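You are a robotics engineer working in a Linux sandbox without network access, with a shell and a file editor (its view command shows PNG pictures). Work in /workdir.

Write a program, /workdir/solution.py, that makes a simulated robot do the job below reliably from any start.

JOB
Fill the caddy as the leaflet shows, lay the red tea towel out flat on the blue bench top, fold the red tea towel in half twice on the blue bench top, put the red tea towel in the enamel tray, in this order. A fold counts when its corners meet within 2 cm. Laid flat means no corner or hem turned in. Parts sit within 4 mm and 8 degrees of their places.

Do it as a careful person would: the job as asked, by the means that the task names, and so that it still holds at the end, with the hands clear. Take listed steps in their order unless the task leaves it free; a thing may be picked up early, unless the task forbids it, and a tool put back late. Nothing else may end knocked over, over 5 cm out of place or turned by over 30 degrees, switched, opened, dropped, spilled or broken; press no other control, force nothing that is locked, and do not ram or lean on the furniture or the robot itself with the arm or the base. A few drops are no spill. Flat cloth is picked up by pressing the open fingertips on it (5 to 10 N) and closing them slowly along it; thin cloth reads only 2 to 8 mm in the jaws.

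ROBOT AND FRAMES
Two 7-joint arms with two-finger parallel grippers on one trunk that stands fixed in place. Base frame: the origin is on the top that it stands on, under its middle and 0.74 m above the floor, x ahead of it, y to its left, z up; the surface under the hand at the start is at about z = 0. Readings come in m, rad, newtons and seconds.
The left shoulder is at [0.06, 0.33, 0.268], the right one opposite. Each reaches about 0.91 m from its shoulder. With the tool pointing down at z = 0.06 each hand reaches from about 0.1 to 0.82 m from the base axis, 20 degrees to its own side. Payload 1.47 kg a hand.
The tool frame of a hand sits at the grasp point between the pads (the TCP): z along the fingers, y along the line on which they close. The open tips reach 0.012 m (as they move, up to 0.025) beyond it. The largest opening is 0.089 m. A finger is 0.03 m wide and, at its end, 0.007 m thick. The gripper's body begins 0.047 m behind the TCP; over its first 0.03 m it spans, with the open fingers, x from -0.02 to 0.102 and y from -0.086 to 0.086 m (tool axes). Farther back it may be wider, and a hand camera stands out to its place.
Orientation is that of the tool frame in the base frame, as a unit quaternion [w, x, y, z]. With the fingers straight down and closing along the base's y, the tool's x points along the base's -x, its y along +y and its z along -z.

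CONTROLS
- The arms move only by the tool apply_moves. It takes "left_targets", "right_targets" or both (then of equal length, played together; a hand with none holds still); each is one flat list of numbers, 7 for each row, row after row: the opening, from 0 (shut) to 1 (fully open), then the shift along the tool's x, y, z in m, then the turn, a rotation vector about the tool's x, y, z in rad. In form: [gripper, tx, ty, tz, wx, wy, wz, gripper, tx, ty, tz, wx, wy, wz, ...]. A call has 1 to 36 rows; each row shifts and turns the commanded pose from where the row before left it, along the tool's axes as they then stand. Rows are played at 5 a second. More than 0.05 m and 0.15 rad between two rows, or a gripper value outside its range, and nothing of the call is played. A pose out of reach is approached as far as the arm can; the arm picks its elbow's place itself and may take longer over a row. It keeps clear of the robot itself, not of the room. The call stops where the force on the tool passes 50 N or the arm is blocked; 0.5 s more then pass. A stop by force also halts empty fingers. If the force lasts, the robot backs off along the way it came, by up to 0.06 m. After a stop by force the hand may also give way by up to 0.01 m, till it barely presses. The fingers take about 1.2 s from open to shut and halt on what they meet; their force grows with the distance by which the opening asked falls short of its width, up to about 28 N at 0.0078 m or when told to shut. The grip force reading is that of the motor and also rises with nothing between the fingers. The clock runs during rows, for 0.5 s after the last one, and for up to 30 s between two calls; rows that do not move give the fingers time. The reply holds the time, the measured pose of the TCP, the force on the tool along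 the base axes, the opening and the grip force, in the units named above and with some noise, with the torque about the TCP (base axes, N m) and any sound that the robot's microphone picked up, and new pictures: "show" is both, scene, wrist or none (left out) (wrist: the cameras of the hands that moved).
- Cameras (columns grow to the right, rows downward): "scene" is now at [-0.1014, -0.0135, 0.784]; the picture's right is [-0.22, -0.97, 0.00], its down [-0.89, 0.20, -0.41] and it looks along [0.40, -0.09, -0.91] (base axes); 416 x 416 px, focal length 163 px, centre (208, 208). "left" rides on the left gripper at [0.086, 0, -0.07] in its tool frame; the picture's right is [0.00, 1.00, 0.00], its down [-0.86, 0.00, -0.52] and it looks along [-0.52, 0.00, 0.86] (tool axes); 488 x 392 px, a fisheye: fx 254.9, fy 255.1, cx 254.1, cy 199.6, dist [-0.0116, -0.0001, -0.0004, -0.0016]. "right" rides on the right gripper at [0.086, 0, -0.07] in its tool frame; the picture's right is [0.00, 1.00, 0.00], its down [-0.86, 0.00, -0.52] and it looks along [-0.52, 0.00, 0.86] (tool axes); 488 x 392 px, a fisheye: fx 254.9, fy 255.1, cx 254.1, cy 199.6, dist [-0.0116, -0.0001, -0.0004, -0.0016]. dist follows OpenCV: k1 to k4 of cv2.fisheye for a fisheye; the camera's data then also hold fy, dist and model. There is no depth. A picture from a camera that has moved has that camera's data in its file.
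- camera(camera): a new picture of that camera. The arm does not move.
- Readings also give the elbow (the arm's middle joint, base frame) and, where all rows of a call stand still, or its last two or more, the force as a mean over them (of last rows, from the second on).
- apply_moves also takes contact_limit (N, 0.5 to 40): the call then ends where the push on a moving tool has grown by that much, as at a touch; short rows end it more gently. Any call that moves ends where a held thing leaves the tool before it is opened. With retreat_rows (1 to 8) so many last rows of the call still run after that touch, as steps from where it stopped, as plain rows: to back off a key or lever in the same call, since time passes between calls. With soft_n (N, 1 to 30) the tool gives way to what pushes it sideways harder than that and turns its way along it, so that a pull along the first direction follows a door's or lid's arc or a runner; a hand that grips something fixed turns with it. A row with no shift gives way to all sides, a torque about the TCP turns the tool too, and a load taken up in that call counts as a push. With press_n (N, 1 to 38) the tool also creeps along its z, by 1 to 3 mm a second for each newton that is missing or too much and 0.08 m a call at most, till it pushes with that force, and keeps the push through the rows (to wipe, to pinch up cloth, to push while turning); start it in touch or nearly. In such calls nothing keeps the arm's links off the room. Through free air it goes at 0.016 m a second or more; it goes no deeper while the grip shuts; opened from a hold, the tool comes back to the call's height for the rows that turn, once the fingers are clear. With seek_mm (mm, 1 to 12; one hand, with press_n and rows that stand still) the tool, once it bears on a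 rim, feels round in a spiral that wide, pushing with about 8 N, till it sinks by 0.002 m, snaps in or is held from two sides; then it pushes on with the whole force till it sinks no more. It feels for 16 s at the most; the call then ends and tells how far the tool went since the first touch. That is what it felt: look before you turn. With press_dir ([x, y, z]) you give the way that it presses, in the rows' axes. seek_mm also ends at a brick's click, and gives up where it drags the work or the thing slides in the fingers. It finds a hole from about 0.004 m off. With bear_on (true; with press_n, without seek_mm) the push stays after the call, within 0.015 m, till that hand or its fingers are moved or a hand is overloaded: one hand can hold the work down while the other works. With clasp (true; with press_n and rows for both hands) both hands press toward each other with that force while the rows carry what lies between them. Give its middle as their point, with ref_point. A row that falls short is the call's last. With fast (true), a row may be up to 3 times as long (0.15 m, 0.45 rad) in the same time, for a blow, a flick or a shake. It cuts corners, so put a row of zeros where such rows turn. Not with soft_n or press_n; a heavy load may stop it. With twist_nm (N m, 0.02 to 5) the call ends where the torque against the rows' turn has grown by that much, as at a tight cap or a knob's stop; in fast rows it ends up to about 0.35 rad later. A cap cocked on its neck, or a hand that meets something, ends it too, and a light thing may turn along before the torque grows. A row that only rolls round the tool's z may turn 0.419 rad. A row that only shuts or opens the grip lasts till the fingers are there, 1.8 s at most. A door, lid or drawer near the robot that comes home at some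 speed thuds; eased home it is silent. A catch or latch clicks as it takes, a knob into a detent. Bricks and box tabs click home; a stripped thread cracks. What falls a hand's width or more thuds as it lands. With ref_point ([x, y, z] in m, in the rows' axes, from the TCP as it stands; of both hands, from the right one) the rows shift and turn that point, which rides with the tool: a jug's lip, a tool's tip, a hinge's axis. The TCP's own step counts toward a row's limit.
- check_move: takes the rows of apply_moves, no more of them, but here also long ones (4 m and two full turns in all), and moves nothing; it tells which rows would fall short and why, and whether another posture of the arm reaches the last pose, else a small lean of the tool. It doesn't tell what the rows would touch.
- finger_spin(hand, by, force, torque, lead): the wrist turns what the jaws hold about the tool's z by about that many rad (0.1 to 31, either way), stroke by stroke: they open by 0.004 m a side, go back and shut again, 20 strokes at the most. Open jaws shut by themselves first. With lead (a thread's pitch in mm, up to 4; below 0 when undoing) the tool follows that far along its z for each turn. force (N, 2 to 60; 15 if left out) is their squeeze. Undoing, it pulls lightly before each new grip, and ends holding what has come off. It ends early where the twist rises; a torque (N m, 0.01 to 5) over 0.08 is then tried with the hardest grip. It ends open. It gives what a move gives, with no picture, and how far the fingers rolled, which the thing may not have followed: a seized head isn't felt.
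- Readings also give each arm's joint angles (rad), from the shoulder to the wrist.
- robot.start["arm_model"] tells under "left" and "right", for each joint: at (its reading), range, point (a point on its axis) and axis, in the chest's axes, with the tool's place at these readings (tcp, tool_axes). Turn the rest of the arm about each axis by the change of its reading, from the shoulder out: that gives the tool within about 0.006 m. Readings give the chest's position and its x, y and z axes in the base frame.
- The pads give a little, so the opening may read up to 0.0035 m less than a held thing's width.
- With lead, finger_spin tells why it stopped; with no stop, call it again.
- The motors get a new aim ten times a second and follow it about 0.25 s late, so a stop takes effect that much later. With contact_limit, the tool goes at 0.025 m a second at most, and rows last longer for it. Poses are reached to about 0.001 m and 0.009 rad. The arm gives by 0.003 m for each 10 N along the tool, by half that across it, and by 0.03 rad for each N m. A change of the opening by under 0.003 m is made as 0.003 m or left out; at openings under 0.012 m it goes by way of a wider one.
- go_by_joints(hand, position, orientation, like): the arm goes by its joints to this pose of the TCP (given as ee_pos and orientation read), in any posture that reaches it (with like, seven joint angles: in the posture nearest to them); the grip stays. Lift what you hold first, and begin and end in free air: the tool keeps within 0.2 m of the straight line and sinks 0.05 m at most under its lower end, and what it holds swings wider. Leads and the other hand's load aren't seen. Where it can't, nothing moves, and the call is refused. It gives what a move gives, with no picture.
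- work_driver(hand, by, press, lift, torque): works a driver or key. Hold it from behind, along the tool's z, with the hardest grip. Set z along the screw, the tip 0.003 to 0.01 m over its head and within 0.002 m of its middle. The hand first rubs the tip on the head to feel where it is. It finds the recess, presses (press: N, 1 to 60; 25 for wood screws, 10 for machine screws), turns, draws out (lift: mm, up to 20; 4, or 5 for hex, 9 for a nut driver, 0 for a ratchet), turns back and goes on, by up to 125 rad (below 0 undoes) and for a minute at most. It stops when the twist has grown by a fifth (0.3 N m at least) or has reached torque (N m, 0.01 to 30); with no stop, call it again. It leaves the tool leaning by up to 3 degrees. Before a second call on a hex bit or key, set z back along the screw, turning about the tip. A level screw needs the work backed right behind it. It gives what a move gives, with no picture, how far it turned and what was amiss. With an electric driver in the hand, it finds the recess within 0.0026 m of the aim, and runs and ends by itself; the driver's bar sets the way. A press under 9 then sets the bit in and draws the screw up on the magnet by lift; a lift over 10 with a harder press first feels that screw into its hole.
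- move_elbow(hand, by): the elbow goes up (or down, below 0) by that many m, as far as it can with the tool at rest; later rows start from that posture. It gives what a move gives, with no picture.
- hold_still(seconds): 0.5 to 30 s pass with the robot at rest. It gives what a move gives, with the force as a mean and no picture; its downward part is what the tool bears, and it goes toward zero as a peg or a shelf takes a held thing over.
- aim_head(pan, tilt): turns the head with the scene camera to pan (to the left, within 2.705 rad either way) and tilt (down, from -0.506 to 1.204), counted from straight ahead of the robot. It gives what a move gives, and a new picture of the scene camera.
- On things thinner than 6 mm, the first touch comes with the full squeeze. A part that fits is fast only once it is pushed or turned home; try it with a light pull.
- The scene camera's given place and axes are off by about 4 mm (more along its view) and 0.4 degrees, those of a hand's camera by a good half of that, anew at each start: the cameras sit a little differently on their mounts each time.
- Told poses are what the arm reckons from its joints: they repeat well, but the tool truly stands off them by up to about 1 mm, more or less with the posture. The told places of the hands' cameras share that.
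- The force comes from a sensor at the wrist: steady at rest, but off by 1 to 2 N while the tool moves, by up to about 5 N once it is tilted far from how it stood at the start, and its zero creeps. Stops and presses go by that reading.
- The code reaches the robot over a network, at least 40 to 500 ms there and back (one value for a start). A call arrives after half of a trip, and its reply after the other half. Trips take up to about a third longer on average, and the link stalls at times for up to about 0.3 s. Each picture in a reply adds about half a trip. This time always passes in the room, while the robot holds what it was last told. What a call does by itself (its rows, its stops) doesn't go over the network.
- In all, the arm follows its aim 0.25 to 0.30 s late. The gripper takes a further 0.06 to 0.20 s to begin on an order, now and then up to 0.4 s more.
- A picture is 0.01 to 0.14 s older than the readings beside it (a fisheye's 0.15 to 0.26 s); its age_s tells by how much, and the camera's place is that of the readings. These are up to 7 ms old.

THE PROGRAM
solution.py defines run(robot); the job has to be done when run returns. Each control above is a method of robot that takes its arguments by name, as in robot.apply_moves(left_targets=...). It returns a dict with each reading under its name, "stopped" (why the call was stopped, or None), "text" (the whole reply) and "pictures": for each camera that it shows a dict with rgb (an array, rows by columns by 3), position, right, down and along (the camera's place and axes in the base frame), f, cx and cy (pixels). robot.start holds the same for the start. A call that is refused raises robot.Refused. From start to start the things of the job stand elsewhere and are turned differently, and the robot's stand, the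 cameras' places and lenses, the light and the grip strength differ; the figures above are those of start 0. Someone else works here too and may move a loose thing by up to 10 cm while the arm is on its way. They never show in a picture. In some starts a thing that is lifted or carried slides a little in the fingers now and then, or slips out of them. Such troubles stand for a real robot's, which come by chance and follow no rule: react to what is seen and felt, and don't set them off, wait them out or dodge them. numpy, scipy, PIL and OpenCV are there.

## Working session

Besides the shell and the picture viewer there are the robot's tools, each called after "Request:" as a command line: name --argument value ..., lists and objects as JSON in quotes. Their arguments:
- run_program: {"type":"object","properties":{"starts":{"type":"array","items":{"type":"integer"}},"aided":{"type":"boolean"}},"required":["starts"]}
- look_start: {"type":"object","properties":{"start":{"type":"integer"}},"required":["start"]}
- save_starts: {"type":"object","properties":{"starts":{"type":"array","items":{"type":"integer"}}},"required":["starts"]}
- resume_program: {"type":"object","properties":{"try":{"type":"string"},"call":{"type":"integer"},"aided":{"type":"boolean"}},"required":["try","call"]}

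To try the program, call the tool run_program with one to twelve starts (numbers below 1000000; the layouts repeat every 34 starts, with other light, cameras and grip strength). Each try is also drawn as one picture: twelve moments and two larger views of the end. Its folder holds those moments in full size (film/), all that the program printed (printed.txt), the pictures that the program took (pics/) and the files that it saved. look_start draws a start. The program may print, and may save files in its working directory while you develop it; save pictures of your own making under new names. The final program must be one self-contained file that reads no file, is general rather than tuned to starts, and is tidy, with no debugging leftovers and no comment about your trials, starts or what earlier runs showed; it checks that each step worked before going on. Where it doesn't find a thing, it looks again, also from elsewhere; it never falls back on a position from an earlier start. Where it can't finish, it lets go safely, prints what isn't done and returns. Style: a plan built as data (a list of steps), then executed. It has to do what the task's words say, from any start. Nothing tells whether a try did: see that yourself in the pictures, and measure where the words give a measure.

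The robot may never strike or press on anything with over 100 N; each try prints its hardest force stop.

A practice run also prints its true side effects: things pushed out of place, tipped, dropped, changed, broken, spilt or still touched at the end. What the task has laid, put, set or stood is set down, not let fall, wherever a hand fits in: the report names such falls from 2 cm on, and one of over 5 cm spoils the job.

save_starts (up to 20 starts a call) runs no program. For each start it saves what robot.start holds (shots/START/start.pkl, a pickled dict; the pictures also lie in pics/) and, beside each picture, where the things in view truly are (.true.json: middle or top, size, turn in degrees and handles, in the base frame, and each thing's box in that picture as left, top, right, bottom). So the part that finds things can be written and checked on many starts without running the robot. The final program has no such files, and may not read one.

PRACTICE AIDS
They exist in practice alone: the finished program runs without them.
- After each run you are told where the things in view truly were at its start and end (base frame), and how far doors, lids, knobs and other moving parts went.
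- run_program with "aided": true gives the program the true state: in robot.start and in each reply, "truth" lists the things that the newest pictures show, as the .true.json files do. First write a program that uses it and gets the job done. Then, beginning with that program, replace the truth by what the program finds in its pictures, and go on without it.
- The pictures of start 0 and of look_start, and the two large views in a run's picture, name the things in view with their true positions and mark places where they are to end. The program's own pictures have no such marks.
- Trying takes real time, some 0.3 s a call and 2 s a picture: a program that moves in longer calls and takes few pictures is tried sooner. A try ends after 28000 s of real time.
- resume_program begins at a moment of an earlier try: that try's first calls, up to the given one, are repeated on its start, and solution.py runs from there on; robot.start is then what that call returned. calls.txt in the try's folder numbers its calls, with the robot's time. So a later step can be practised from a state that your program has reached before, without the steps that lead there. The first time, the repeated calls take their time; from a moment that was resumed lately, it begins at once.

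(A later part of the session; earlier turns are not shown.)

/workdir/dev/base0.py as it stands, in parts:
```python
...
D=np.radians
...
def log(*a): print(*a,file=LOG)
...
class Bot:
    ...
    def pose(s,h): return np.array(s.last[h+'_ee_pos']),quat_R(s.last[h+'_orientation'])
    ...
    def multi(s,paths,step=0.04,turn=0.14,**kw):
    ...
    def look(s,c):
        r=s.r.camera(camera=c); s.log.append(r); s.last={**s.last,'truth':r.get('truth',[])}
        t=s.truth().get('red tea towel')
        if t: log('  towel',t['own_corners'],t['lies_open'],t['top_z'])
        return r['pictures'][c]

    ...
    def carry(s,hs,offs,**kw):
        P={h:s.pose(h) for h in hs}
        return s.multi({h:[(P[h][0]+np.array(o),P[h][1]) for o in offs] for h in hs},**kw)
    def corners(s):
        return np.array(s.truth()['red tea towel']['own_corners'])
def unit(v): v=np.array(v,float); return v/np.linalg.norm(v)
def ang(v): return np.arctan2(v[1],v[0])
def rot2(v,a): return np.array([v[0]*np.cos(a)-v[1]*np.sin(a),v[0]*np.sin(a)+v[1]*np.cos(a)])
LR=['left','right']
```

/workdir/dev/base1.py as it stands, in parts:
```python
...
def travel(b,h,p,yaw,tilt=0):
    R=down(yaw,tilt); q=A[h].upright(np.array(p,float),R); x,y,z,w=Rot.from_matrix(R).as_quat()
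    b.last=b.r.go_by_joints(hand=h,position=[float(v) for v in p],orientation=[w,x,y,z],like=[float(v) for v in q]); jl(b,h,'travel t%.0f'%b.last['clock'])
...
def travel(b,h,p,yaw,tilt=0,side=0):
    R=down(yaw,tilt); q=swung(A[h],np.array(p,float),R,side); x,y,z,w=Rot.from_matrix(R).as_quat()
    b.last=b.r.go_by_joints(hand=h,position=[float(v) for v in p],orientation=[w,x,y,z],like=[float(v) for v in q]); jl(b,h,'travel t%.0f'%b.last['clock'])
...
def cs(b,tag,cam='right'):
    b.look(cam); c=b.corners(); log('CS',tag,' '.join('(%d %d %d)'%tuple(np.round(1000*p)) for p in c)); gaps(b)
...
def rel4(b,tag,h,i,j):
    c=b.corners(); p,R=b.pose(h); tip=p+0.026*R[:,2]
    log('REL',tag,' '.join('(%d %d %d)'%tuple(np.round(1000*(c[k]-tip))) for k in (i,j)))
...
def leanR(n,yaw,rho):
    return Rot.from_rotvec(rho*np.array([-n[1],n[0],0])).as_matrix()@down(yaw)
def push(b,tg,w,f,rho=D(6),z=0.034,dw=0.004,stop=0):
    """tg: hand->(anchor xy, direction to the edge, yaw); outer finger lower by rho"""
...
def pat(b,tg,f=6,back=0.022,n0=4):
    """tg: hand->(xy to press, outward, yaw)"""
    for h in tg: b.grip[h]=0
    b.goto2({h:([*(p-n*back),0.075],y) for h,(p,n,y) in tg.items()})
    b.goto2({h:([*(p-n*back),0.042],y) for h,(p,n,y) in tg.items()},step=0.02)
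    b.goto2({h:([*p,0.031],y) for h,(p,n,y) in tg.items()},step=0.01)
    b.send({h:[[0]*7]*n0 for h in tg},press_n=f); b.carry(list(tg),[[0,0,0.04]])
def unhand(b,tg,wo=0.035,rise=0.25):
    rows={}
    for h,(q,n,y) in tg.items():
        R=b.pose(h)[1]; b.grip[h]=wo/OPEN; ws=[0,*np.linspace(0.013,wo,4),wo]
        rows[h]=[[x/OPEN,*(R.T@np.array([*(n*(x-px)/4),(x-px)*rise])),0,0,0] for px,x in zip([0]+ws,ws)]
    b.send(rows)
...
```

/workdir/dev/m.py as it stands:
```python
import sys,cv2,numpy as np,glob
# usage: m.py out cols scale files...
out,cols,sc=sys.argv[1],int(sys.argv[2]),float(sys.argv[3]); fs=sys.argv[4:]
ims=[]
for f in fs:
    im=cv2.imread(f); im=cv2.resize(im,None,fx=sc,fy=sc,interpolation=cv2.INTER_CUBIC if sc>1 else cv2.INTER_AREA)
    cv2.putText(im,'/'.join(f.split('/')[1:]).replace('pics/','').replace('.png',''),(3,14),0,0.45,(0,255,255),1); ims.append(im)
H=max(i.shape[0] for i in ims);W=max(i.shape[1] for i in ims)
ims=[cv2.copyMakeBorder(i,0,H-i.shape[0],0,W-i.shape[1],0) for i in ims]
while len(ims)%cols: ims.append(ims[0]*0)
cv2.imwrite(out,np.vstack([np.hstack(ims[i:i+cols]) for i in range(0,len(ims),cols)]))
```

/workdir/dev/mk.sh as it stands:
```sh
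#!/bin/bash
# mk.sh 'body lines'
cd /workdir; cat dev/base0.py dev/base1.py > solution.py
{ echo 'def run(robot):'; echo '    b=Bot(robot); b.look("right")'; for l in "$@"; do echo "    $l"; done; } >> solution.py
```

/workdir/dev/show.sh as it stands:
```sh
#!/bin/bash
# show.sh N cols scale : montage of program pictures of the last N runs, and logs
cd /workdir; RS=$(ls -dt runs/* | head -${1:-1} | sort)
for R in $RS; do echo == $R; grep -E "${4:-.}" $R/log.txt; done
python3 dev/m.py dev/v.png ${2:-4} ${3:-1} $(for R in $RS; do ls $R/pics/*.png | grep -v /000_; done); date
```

View /workdir/dev/v.png

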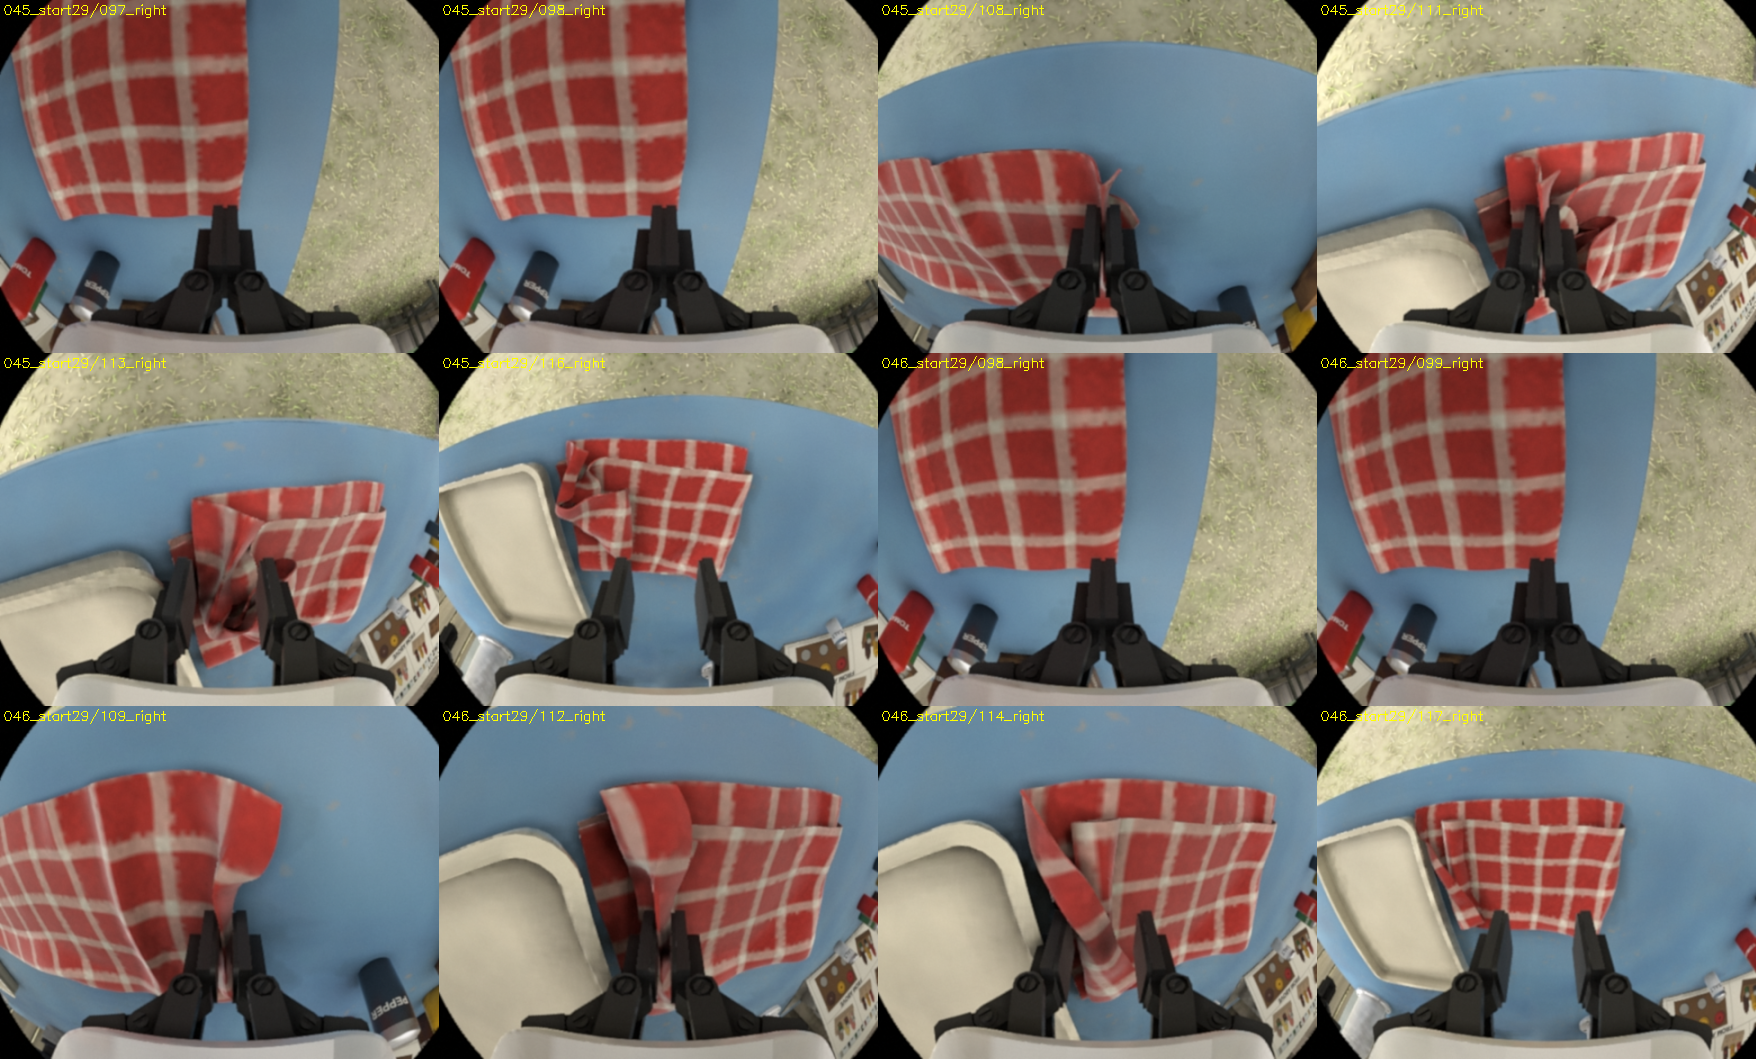

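```bash
cd /workdir; sed -n 1,24p dev/base1.py; cat >> dev/base1.py <<'EOF'
def arc(b,tg,zp,rho0,rho1,hold,zend=0.012,step=0.02,tail=0.012):
    P={h:[] for h in tg}
    for h,(q,n,y) in tg.items():
        p,R=b.pose(h); t0=p+0.026*R[:,2]; t1=np.array([*(q-n*hold),zend]); U=np.linalg.norm((t1-t0)[:2])
        for s,z in ((0.5*zp/U,0.5*zp+0.005),(zp/U,zp),(max(zp/U+0.02,1-(tail+(zp-zend)*1.2)/U),zp),(1-(tail+0.6*(zp-zend))/U,(zp+zend)/2),(1-tail/U,zend),(1,zend)):
            t=t0+(t1-t0)*s; t[2]=z
            R=leanR(n,y,-rho0+(rho1+rho0)*s); P[h].append((t-0.026*R[:,2],R))
    b.multi(P,step=step,turn=0.1)
def over1(b,T=0.033,f=8,rho=1.5,rho1=10,ins=0.015,hold=0.033,zp=0.10):
    c=b.corners()[:,:2]; e=unit(c[0]-c[3]); n=rot2(e,-np.pi/2); a=ang(e)
    tg={'left':(c[0]-ins*e-T*n,n,a+np.pi),'right':(c[3]+ins*e-T*n,n,a)}
    for h in LR: travel(b,h,[*tg[h][0],0.12],tg[h][2])
    push(b,tg,0.045,f,D(rho),z=0.032); b.carry(LR,[[-0.01,0,0.012]])
    log('STAT',[b.last[h+'_gripper_width'] for h in tg],[b.last[h+'_finger_force'] for h in tg]); b.look('left'); cs(b,'up'); rel4(b,'L','left',0,0); rel4(b,'R','right',3,3)
    tg={'left':(c[1]-ins*e,-n,a+np.pi),'right':(c[2]+ins*e,-n,a)}
    arc(b,tg,zp,D(rho),D(rho1),hold); b.look('left'); cs(b,'landed')
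    unhand(b,tg,wo=0.06,rise=0); b.carry(LR,[[-0.005,0,0.05]]); b.look('left'); cs(b,'open')
    pat(b,{h:(q-n*0.01,n,y) for h,(q,n,y) in tg.items()}); b.look('left'); cs(b,'pat')
EOF
dev/mk.sh "over1(b)"
```

```text
def slide(b,tg,f=4,step=0.012):
    """tg: hand->(list of xy, list of yaw)"""
    for h in tg: b.grip[h]=0
    b.goto2({h:([*P[0],0.08],Y[0]) for h,(P,Y) in tg.items()})
    b.goto2({h:([*P[0],0.032],Y[0]) for h,(P,Y) in tg.items()},step=0.025)
    rows={h:[[0]*7]*5 for h in tg}
    n=int(max(np.linalg.norm(P[1]-P[0]) for P,Y in tg.values())/step)+1
    for h,(P,Y) in tg.items():
        for k in range(n):
            R=down(Y[0]+(Y[1]-Y[0])*k/n)
            rows[h]=rows[h]+[[0,*(R.T@np.array([*(P[1]-P[0]),0])/n),0,0,-(Y[1]-Y[0])/n]]
    b.send(rows,press_n=f)
    b.carry(list(tg),[[0,0,0.1]])
def frame(c):
    u=rot2(unit(c[1]-c[3]),-np.arctan2(0.31,0.45)); v=rot2(u,np.pi/2)
    return (c[1]+c[3])/2,u,v
def pin(b,h,p,yaw,f=8):
    b.grip[h]=0
    b.goto2({h:([*p,0.09],yaw)}); b.goto2({h:([*p,0.032],yaw)},step=0.025)
    b.send({h:[[0]*7]*5},press_n=f,bear_on=True)
def overview(b,m):
    b.goto2({'left':([0.4,0.12,0.2],D(-30))})
    b.goto2({'right':([m[0]+0.02,m[1],0.22],D(0),D(-20))})
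    b.look('right')
```

Request:
resume_program --try "runs/016_start29" --call 41 --aided true

```text
start 29: the program ran to its end; ended at 97 s after 23 calls; force stops 0; side effects: none; picture: runs/047_start29/film.png
truly, at the start (base frame, m): sauce caddy middle [0.47, -0.767, 0.017], turned 97.0 degrees; tomato sauce bottle middle [0.312, -0.599, 0.065], turned 175.0 degrees; mustard bottle middle [0.34, -0.731, 0.065], turned 67.0 degrees; relish bottle middle [0.268, -0.766, 0.065], turned -162.0 degrees; salt pot middle [0.19, -0.567, 0.035], turned 131.0 degrees; pepper pot middle [0.412, -0.597, 0.035], turned -53.0 degrees; herb pot middle [0.237, -0.688, 0.035], turned -180.0 degrees; red tea towel middle [0.381, -0.293, 0.003], its own corners [[0.452, -0.25, 0.002], [0.188, -0.098, 0.004], [0.37, -0.319, 0.002], [0.569, -0.489, 0.004]], 72% lying open; blue bench top top [0.24, -0.3, 0.0], turned 90.0 degrees; towel tray top [0.395, 0.045, 0.004], turned 90.0 degrees; enamel tray middle [0.395, 0.045, 0.015], turned 90.0 degrees; leaflet middle [0.049, -0.667, 0.133], turned 92.0 degrees
truly, at the end (base frame, m): sauce caddy middle [0.47, -0.767, 0.017], turned 97.0 degrees; tomato sauce bottle middle [0.312, -0.599, 0.065], turned 175.0 degrees; salt pot middle [0.19, -0.567, 0.035], turned 131.0 degrees; pepper pot middle [0.412, -0.597, 0.035], turned -53.0 degrees; herb pot middle [0.237, -0.688, 0.035], turned -180.0 degrees; red tea towel middle [0.285, -0.312, 0.003], its own corners [[0.204, -0.082, 0.001], [0.223, -0.08, 0.001], [0.206, -0.531, 0.001], [0.215, -0.533, 0.013]], 50% lying open; blue bench top top [0.24, -0.3, 0.0], turned 90.0 degrees; towel tray top [0.395, 0.045, 0.004], turned 90.0 degrees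; leaflet middle [0.049, -0.667, 0.133], turned 92.0 degrees; enamel tray middle [0.395, 0.045, 0.015], turned 90.0 degrees
```

```bash
cd /workdir; dev/show.sh 1 5 0.8 'STAT|CS|GAPS|>>|REL'; tail -1 runs/047*/calls.txt; grep elb runs/047*/log.txt | grep right | tail -12 | sed 's/.*elb/elb/' | tr '\n' ' '
```

```text
== runs/047_start29
STAT [0.003, 0.0022] [27.6, 27.5]
CS up (487 -87 22) (223 -80 1) (212 -533 1) (482 -527 8)
GAPS 01 265 32 270 03 440 12 453 02 524 13 517
REL L (0 4 16) (0 4 16)
REL R (1 -13 1) (1 -13 1)
CS landed (248 -93 28) (223 -80 1) (206 -531 1) (246 -532 13)
GAPS 01 39 32 42 03 439 12 451 02 441 13 453
CS open (204 -82 1) (223 -80 1) (206 -531 1) (225 -531 20)
GAPS 01 19 32 27 03 450 12 451 02 449 13 451
CS pat (204 -82 1) (223 -80 1) (206 -531 1) (215 -533 13)
GAPS 01 19 32 15 03 451 12 451 02 449 13 453
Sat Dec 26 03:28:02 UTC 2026
64 97.1 s camera
elb [ 0.2  -0.39  0.53] elb [ 0.21 -0.39  0.52] elb [ 0.2  -0.39  0.52] elb [ 0.19 -0.39  0.53] elb [ 0.01 -0.32  0.56] elb [-0.   -0.31  0.56] elb [-0.05 -0.24  0.53] elb [ 0.   -0.28  0.56] elb [ 0.03 -0.31  0.56] elb [ 0.03 -0.31  0.56] elb [ 0.04 -0.32  0.56] elb [-0.   -0.28  0.55] 
```

View /workdir/dev/v.png

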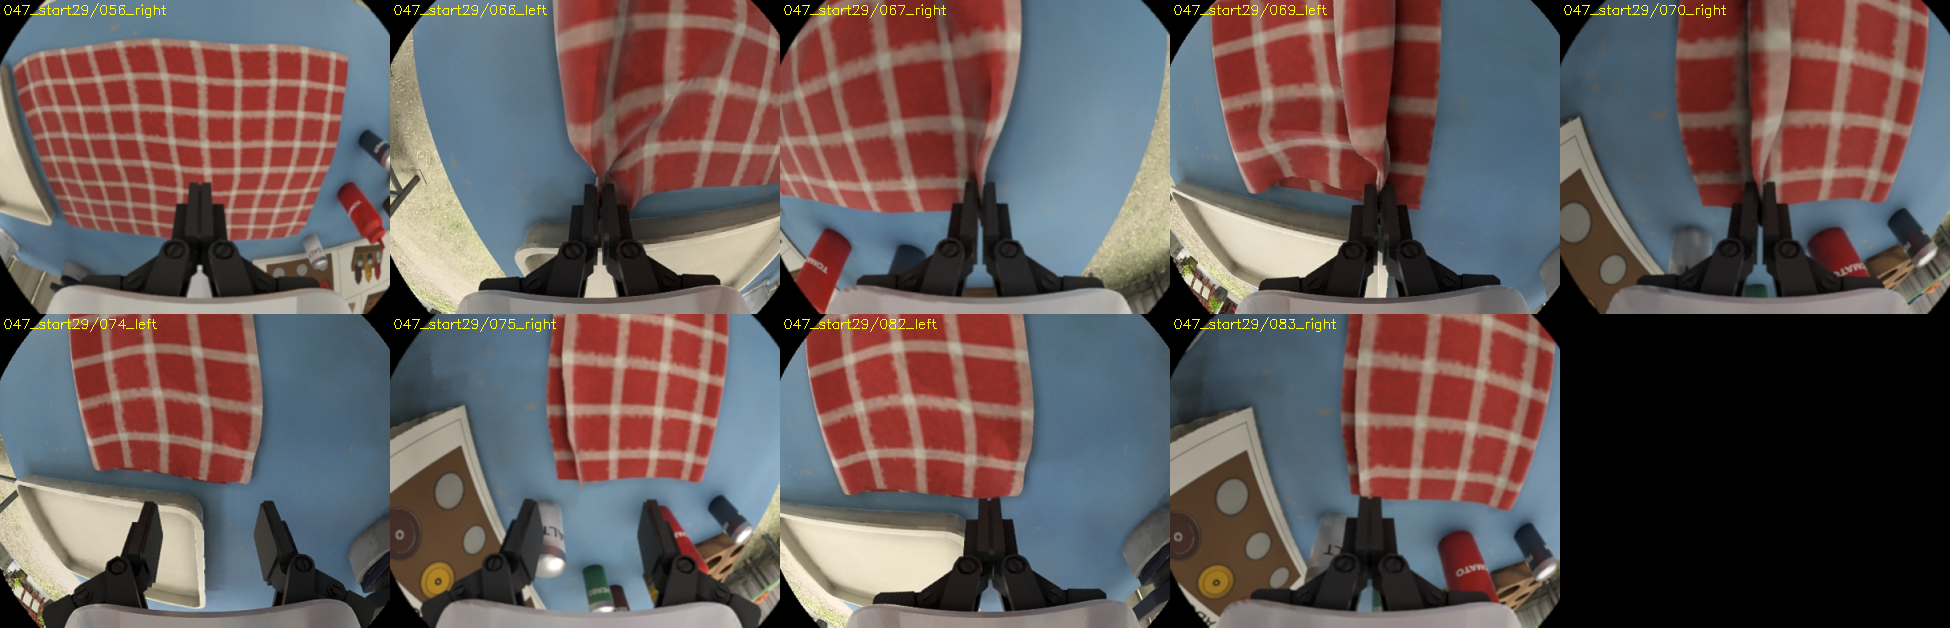

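```bash
cd /workdir; ls; ls dev; wc -l dev/*.py; cat dev/base0.py; cat dev/mk.sh dev/show.sh
```

```text
dev
pics
runs
shots
solution.py
start0
base0.py
base1.py
kin.py
lay.png
m.py
m_left0.png
m_left1.png
m_left2.png
m_right0.png
m_right1.png
m_right2.png
m_scene0.png
m_scene1.png
m_scene2.png
mk.sh
mont.py
rect.py
show.sh
space.py
t1.py
tab.py
tab.txt
tab2.py
truth.pkl
v.png
v2.png
   91 dev/base0.py
  755 dev/base1.py
   62 dev/kin.py
   11 dev/m.py
   11 dev/mont.py
   26 dev/rect.py
   21 dev/space.py
   14 dev/t1.py
   10 dev/tab.py
   28 dev/tab2.py
 1029 total
import numpy as np, cv2, pickle, time
from scipy.spatial.transform import Rotation as Rot
D=np.radians
OPEN=0.089
LOG=open('log.txt','w',buffering=1)
def log(*a): print(*a,file=LOG)
np.set_printoptions(precision=3,suppress=True)
def quat_R(q): return Rot.from_quat([q[1],q[2],q[3],q[0]]).as_matrix()
def down(yaw, tilt=0.0, roll=0.0):
    """tool z down, tool x along yaw; tilt>0 swings the fingers toward the tool's -x"""
    c,s=np.cos(yaw),np.sin(yaw)
    R=np.array([[c,s,0],[s,-c,0],[0,0,-1.]])
    return R@Rot.from_rotvec([0,-tilt,0]).as_matrix()@Rot.from_rotvec([roll,0,0]).as_matrix()
def yaw_of(R): return np.arctan2(R[0,1],-R[1,1])
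SH={'left':np.array([0.06,0.33]),'right':np.array([0.06,-0.33])}
def wrap(a): return (a+np.pi)%(2*np.pi)-np.pi
class Bot:
    def __init__(s,robot):
        s.r=robot; s.last=robot.start; s.grip={h:min(1.0,s.last[h+'_gripper_width']/0.0888) for h in('left','right')}; s.log=[]
        for h in s.grip:
            if s.last[h+'_finger_force']>5: s.grip[h]=0.0
    def pose(s,h): return np.array(s.last[h+'_ee_pos']),quat_R(s.last[h+'_orientation'])
    def truth(s): return {t['name']:t for t in s.last.get('truth',[])}
    def send(s,rows,**kw):
        n=len(next(iter(rows.values())))
        for i in range(0,n,36):
            s.last=s.r.apply_moves(**{h+'_targets':[float(v) for r in rr[i:i+36] for v in r] for h,rr in rows.items()},**kw)
            for l in s.last['text'].split('\n'):
                if not l.startswith(('left_','right_','clock','chest','head','left joints','right joints','hardest','stops so')): log('  >>',l)
            if s.last['stopped']: break
        for h in rows: log(' ',h,'at',s.last[h+'_ee_pos'],'F',s.last[h+'_ft_force'],'w',s.last[h+'_gripper_width'],s.last[h+'_finger_force'],'t',s.last['clock'],'elb',np.round(s.last[h+'_elbow'],2))
        return s.last
    def multi(s,paths,step=0.04,turn=0.14,**kw):
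        cur={h:s.pose(h) for h in paths}; rows={h:[] for h in paths}
        for k in range(len(next(iter(paths.values())))):
            n=1
            for h in paths:
                p,R=cur[h]; q,Q=paths[h][k]
                n=int(max(n,np.ceil(np.linalg.norm(np.array(q)-p)/step),np.ceil(Rot.from_matrix(R.T@Q).magnitude()/turn)))
            for h in paths:
                p,R=cur[h]; q,Q=paths[h][k]; q=np.array(q,float)
                w=Rot.from_matrix(R.T@Q).as_rotvec()/n; d=(q-p)/n; dR=Rot.from_rotvec(w).as_matrix()
                for i in range(n):
                    rows[h].append([s.grip[h],*(R.T@d),*w]); R=R@dR
                cur[h]=(q,Q)
        return s.send(rows,**kw)
    def go(s,h,*wps,**kw): return s.multi({h:wps},**kw)
    def goto(s,h,q,yaw,tilt=0,roll=0,**kw):
        p,R=s.pose(h); q=np.array(q,float)
        az=lambda p:np.arctan2(*(p[:2]-SH[h])[::-1])
        y0=yaw_of(R); a=wrap(y0-az(p)); b=wrap(yaw-az(q))
        y1=y0+(b-a)+wrap(az(q)-az(p))
        n=int(abs(y1-y0)//1.5)+1
        return s.go(h,*[(p+(q-p)*k/n,down(y0+(y1-y0)*k/n,tilt,roll)) for k in range(1,n+1)],**kw)
    def rel(s,h,d,**kw):
        p,R=s.pose(h); return s.go(h,(p+d,R),**kw)
    def jaws(s,hs,g,n=1,extra=0,**kw):
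        hs=[hs] if isinstance(hs,str) else hs
        rows={h:[[s.grip[h]+(g-s.grip[h])*min(1,(i+1)/n),0,0,0,0,0,0] for i in range(n+extra)] for h in hs}
        for h in hs: s.grip[h]=g
        return s.send(rows,**kw)
    def look(s,c):
        r=s.r.camera(camera=c); s.log.append(r); s.last={**s.last,'truth':r.get('truth',[])}
        t=s.truth().get('red tea towel')
        if t: log('  towel',t['own_corners'],t['lies_open'],t['top_z'])
        return r['pictures'][c]

    def az(s,h,p): return np.arctan2(*(np.array(p)[:2]-SH[h])[::-1])
    def goto2(s,tg,**kw):
        pl={};n=1
        for h,(q,yaw,*rest) in tg.items():
            p,R=s.pose(h); q=np.array(q,float)
            y0=yaw_of(R); a=wrap(y0-s.az(h,p)); b=wrap(yaw-s.az(h,q))
            y1=y0+(b-a)+wrap(s.az(h,q)-s.az(h,p)); n=max(n,int(abs(y1-y0)//1.5)+1); pl[h]=(p,q,y0,y1,rest)
        return s.multi({h:[(p+(q-p)*k/n,down(y0+(y1-y0)*k/n,*rest)) for k in range(1,n+1)] for h,(p,q,y0,y1,rest) in pl.items()},**kw)
    def pinch(s,tg,w=0.03,f=6,z=0.034):
        for h in tg: s.grip[h]=w/OPEN
        s.goto2({h:([*p[:2],0.08],y) for h,(p,y) in tg.items()})
        s.goto2({h:([*p[:2],z],y) for h,(p,y) in tg.items()},step=0.02)
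        ws=[w]*6+list(np.arange(w-0.005,0.0125,-0.005))+[0,0]
        for h in tg: s.grip[h]=0
        return s.send({h:[[x/OPEN,0,0,0,0,0,0] for x in ws] for h in tg},press_n=f)
    def carry(s,hs,offs,**kw):
        P={h:s.pose(h) for h in hs}
        return s.multi({h:[(P[h][0]+np.array(o),P[h][1]) for o in offs] for h in hs},**kw)
    def corners(s):
        return np.array(s.truth()['red tea towel']['own_corners'])
def unit(v): v=np.array(v,float); return v/np.linalg.norm(v)
def ang(v): return np.arctan2(v[1],v[0])
def rot2(v,a): return np.array([v[0]*np.cos(a)-v[1]*np.sin(a),v[0]*np.sin(a)+v[1]*np.cos(a)])
LR=['left','right']
#!/bin/bash
# mk.sh 'body lines'
cd /workdir; cat dev/base0.py dev/base1.py > solution.py
{ echo 'def run(robot):'; echo '    b=Bot(robot); b.look("right")'; for l in "$@"; do echo "    $l"; done; } >> solution.py
#!/bin/bash
# show.sh N cols scale : montage of program pictures of the last N runs, and logs
cd /workdir; RS=$(ls -dt runs/* | head -${1:-1} | sort)
for R in $RS; do echo == $R; grep -E "${4:-.}" $R/log.txt; done
python3 dev/m.py dev/v.png ${2:-4} ${3:-1} $(for R in $RS; do ls $R/pics/*.png | grep -v /000_; done); date
```

```bash
cd /workdir; grep -n "^def \|^class " dev/base1.py
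```

```text
1:def slide(b,tg,f=4,step=0.012):
14:def frame(c):
17:def pin(b,h,p,yaw,f=8):
21:def overview(b,m):
25:def flatten(b,M):
43:def square(b,M):
52:def fold1(b,w=0.034,g=0.027,f=9,roll=0):
72:def lay(b,hs,P0,d,L,yaw,z0=0.026,n=8,pic=True):
76:def hang1(b,a=0.2,w=0.05,f=8,xe=0.32):
97:def rolled(yaw,d,rho):
100:def lay(b,hs,P1,d,L,yaw,drag=0.05,rho=0,zend=0.034,z0=0.026,step=0.015):
106:def hang1(b,a=0.2,w=0.05,f=8,xe=0.48,bias=0,sg=1,**kw):
125:def unpinch(b,hs,w,f=4):
130:def pinch2(b,tg,w,f,dw=0.005):
137:def stat(b,trials,a=0.2):
155:def pinch2(b,tg,w,f,dw=0.005,z=0.032):
163:def gaps(b):
166:def hang1(b,a=0.2,w=0.037,f=9,xe=0.48):
192:def hang2(b,w=0.04,f=9,xe=0.29):
207:def pairpose(c,z,a,d,t):
211:def under1(b,w=0.038,f=10,g=0.026,xl=0.5,ins=0.022,rel=0.034,ahead=0.04):
238:def smooth_release(b,d,f=3,w=0.045,hs=LR):
247:def grab(b,G,Y,w,f,need,z=0.032):
255:def under1(b,w=0.038,f=10,g=0.026,xl=0.5,ins=0.022,ahead=0.036):
275:def pair(b,pts,step=0.025,turn=0.14,d=0.122,t=D(4)):
278:def under2(b,w=0.045,f=12,g=0.03,xl=0.28,yc=-0.19,ahead=0.04):
296:def jl(b,h,tag=''):
301:class Arm:
326:def travel(b,h,p,yaw,tilt=0):
329:def duo(b,pts,d,yl,yr,step=0.025,turn=0.09):
342:def bring(b,E,zs):
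345:def op1(b,w=0.038,f=10,g=0.026,ins=0.022,xl=0.29,ahead=0.036):
358:def op2(b,w=0.042,f=12,g=0.028,ins=0.022,xl=0.36,ahead=0.04):
371:def pinch3(b,tg,w,f,z=0.032,dw=0.005):
381:def grab3(b,tg,w,f,need,z=0.032):
389:def duo2(b,pts,yl,yr,step=0.025,turn=0.09,hold=0):
402:def start_duo(b):
405:def op1(b,w=0.038,f=10,T=0.052,ins=0.022,xl=0.27,rho=D(-30),pull=0.005,lead=0.008,f2=3):
420:def drag(b,h,p,d,f,yaw=0,step=0.005):
429:def swung(arm,p,R,side):
437:def travel(b,h,p,yaw,tilt=0,side=0):
440:def spread(b,tg,w,f=6):
446:def statA(b,trials,ins=0.03):
463:def duo2(b,pts,yl,yr,step=0.025,turn=0.09,hold=0):
476:def mid_stat(b,IJ,u):
481:def letgo(b,d,w=0.03):
483:def approach(b,tg):
486:def survey(b,m):
488:def opA(b,w=0.038,f=10,bias=0,ins=0.03,pull=0.004,xe=0.49,y=-0.24,drag=0.04):
497:def opB(b,w=0.042,f=12,bias=0,ins=0.025,pull=0.003,ye=-0.27,drag=0.04):
507:def spread(b,n,w=0.055,f=8,w0=0,hs=LR):
513:def upright(b,h):
515:def fold_back(b,m,e,T,d,Y,z0,rho=D(-40),short=0.004,zl=0.004,f2=8):
521:def op1(b,w=0.038,f=10,T=0.06,ins=0.022,xl=0.285,pull=0.005,**kw):
532:def statE(b,trials,ins=0.022):
544:def survey(b,m):
547:def fold_back(b,m,e,T,d,Y,z0,rho=D(-35),short=0.002,zl=0.004,f2=8,wo=0.042):
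553:def turn(b,p,q,y0,y1,f=6,w=0.085):
559:def op2(b,w=0.04,f=12,T=0.047,ins=0.022,d0=0.165,xl=0.33,pull=0.003,**kw):
570:def respread(b,m,e,d,Y,s0=0.035,w0=0.055,w1=0.088,f=8,z=0.004):
576:def op1(b,w=0.038,f=10,T=0.063,ins=0.022,xl=0.285,pull=0.005,**kw):
588:def stat2(b,trials):
600:def cs(b,tag,cam='right'):
602:def opB(b,w=0.044,f=10,bias=0,ins=0.017,ins2=0.025,pull=0.003,ye=-0.15,graze=0.06):
612:def rel4(b,tag,h,i,j):
615:def op2b(b,w=0.044,f=10,T=0.049,Th=0.0465,ins=0.015,d0=0.19,xl=0.29,y=-0.22,pull=0.003,wo=0.05,f2=8,rho=D(-35),zl=0.008,short=0.002,re=True):
631:def leanR(n,yaw,rho):
633:def push(b,tg,w,f,rho=D(6),z=0.034,dw=0.004,stop=0):
646:def stat3(b,trials,ins=0.015):
658:def stat3(b,trials,ins=0.015,pics=False,IJ=((0,3),(1,2))):
675:def stat4(b,trials,ins=0.015,pics=False,IJ=((0,),(3,)),flip=0):
692:def arc(b,tg,Lh,rho0,rho1,hold,zend=0.012,peak=0.8,step=0.02):
701:def over1(b,TL=0.033,TR=0.033,f=8,rho=3,rho1=25,ins=0.015,hold=0.03,wipe=0.035):
715:def pat(b,tg,f=6,back=0.022,n0=4):
722:def unhand(b,tg,wo=0.035,rise=0.25):
728:def over2(b,T=0.033,f=8,rho=5,rho1=25,g=0.015,hold=0.033,peak=0.8,w=0.045,zend=0.016):
738:def arc(b,tg,zp,rho0,rho1,hold,zend=0.012,step=0.02,tail=0.012):
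746:def over1(b,T=0.033,f=8,rho=1.5,rho1=10,ins=0.015,hold=0.033,zp=0.10):
```

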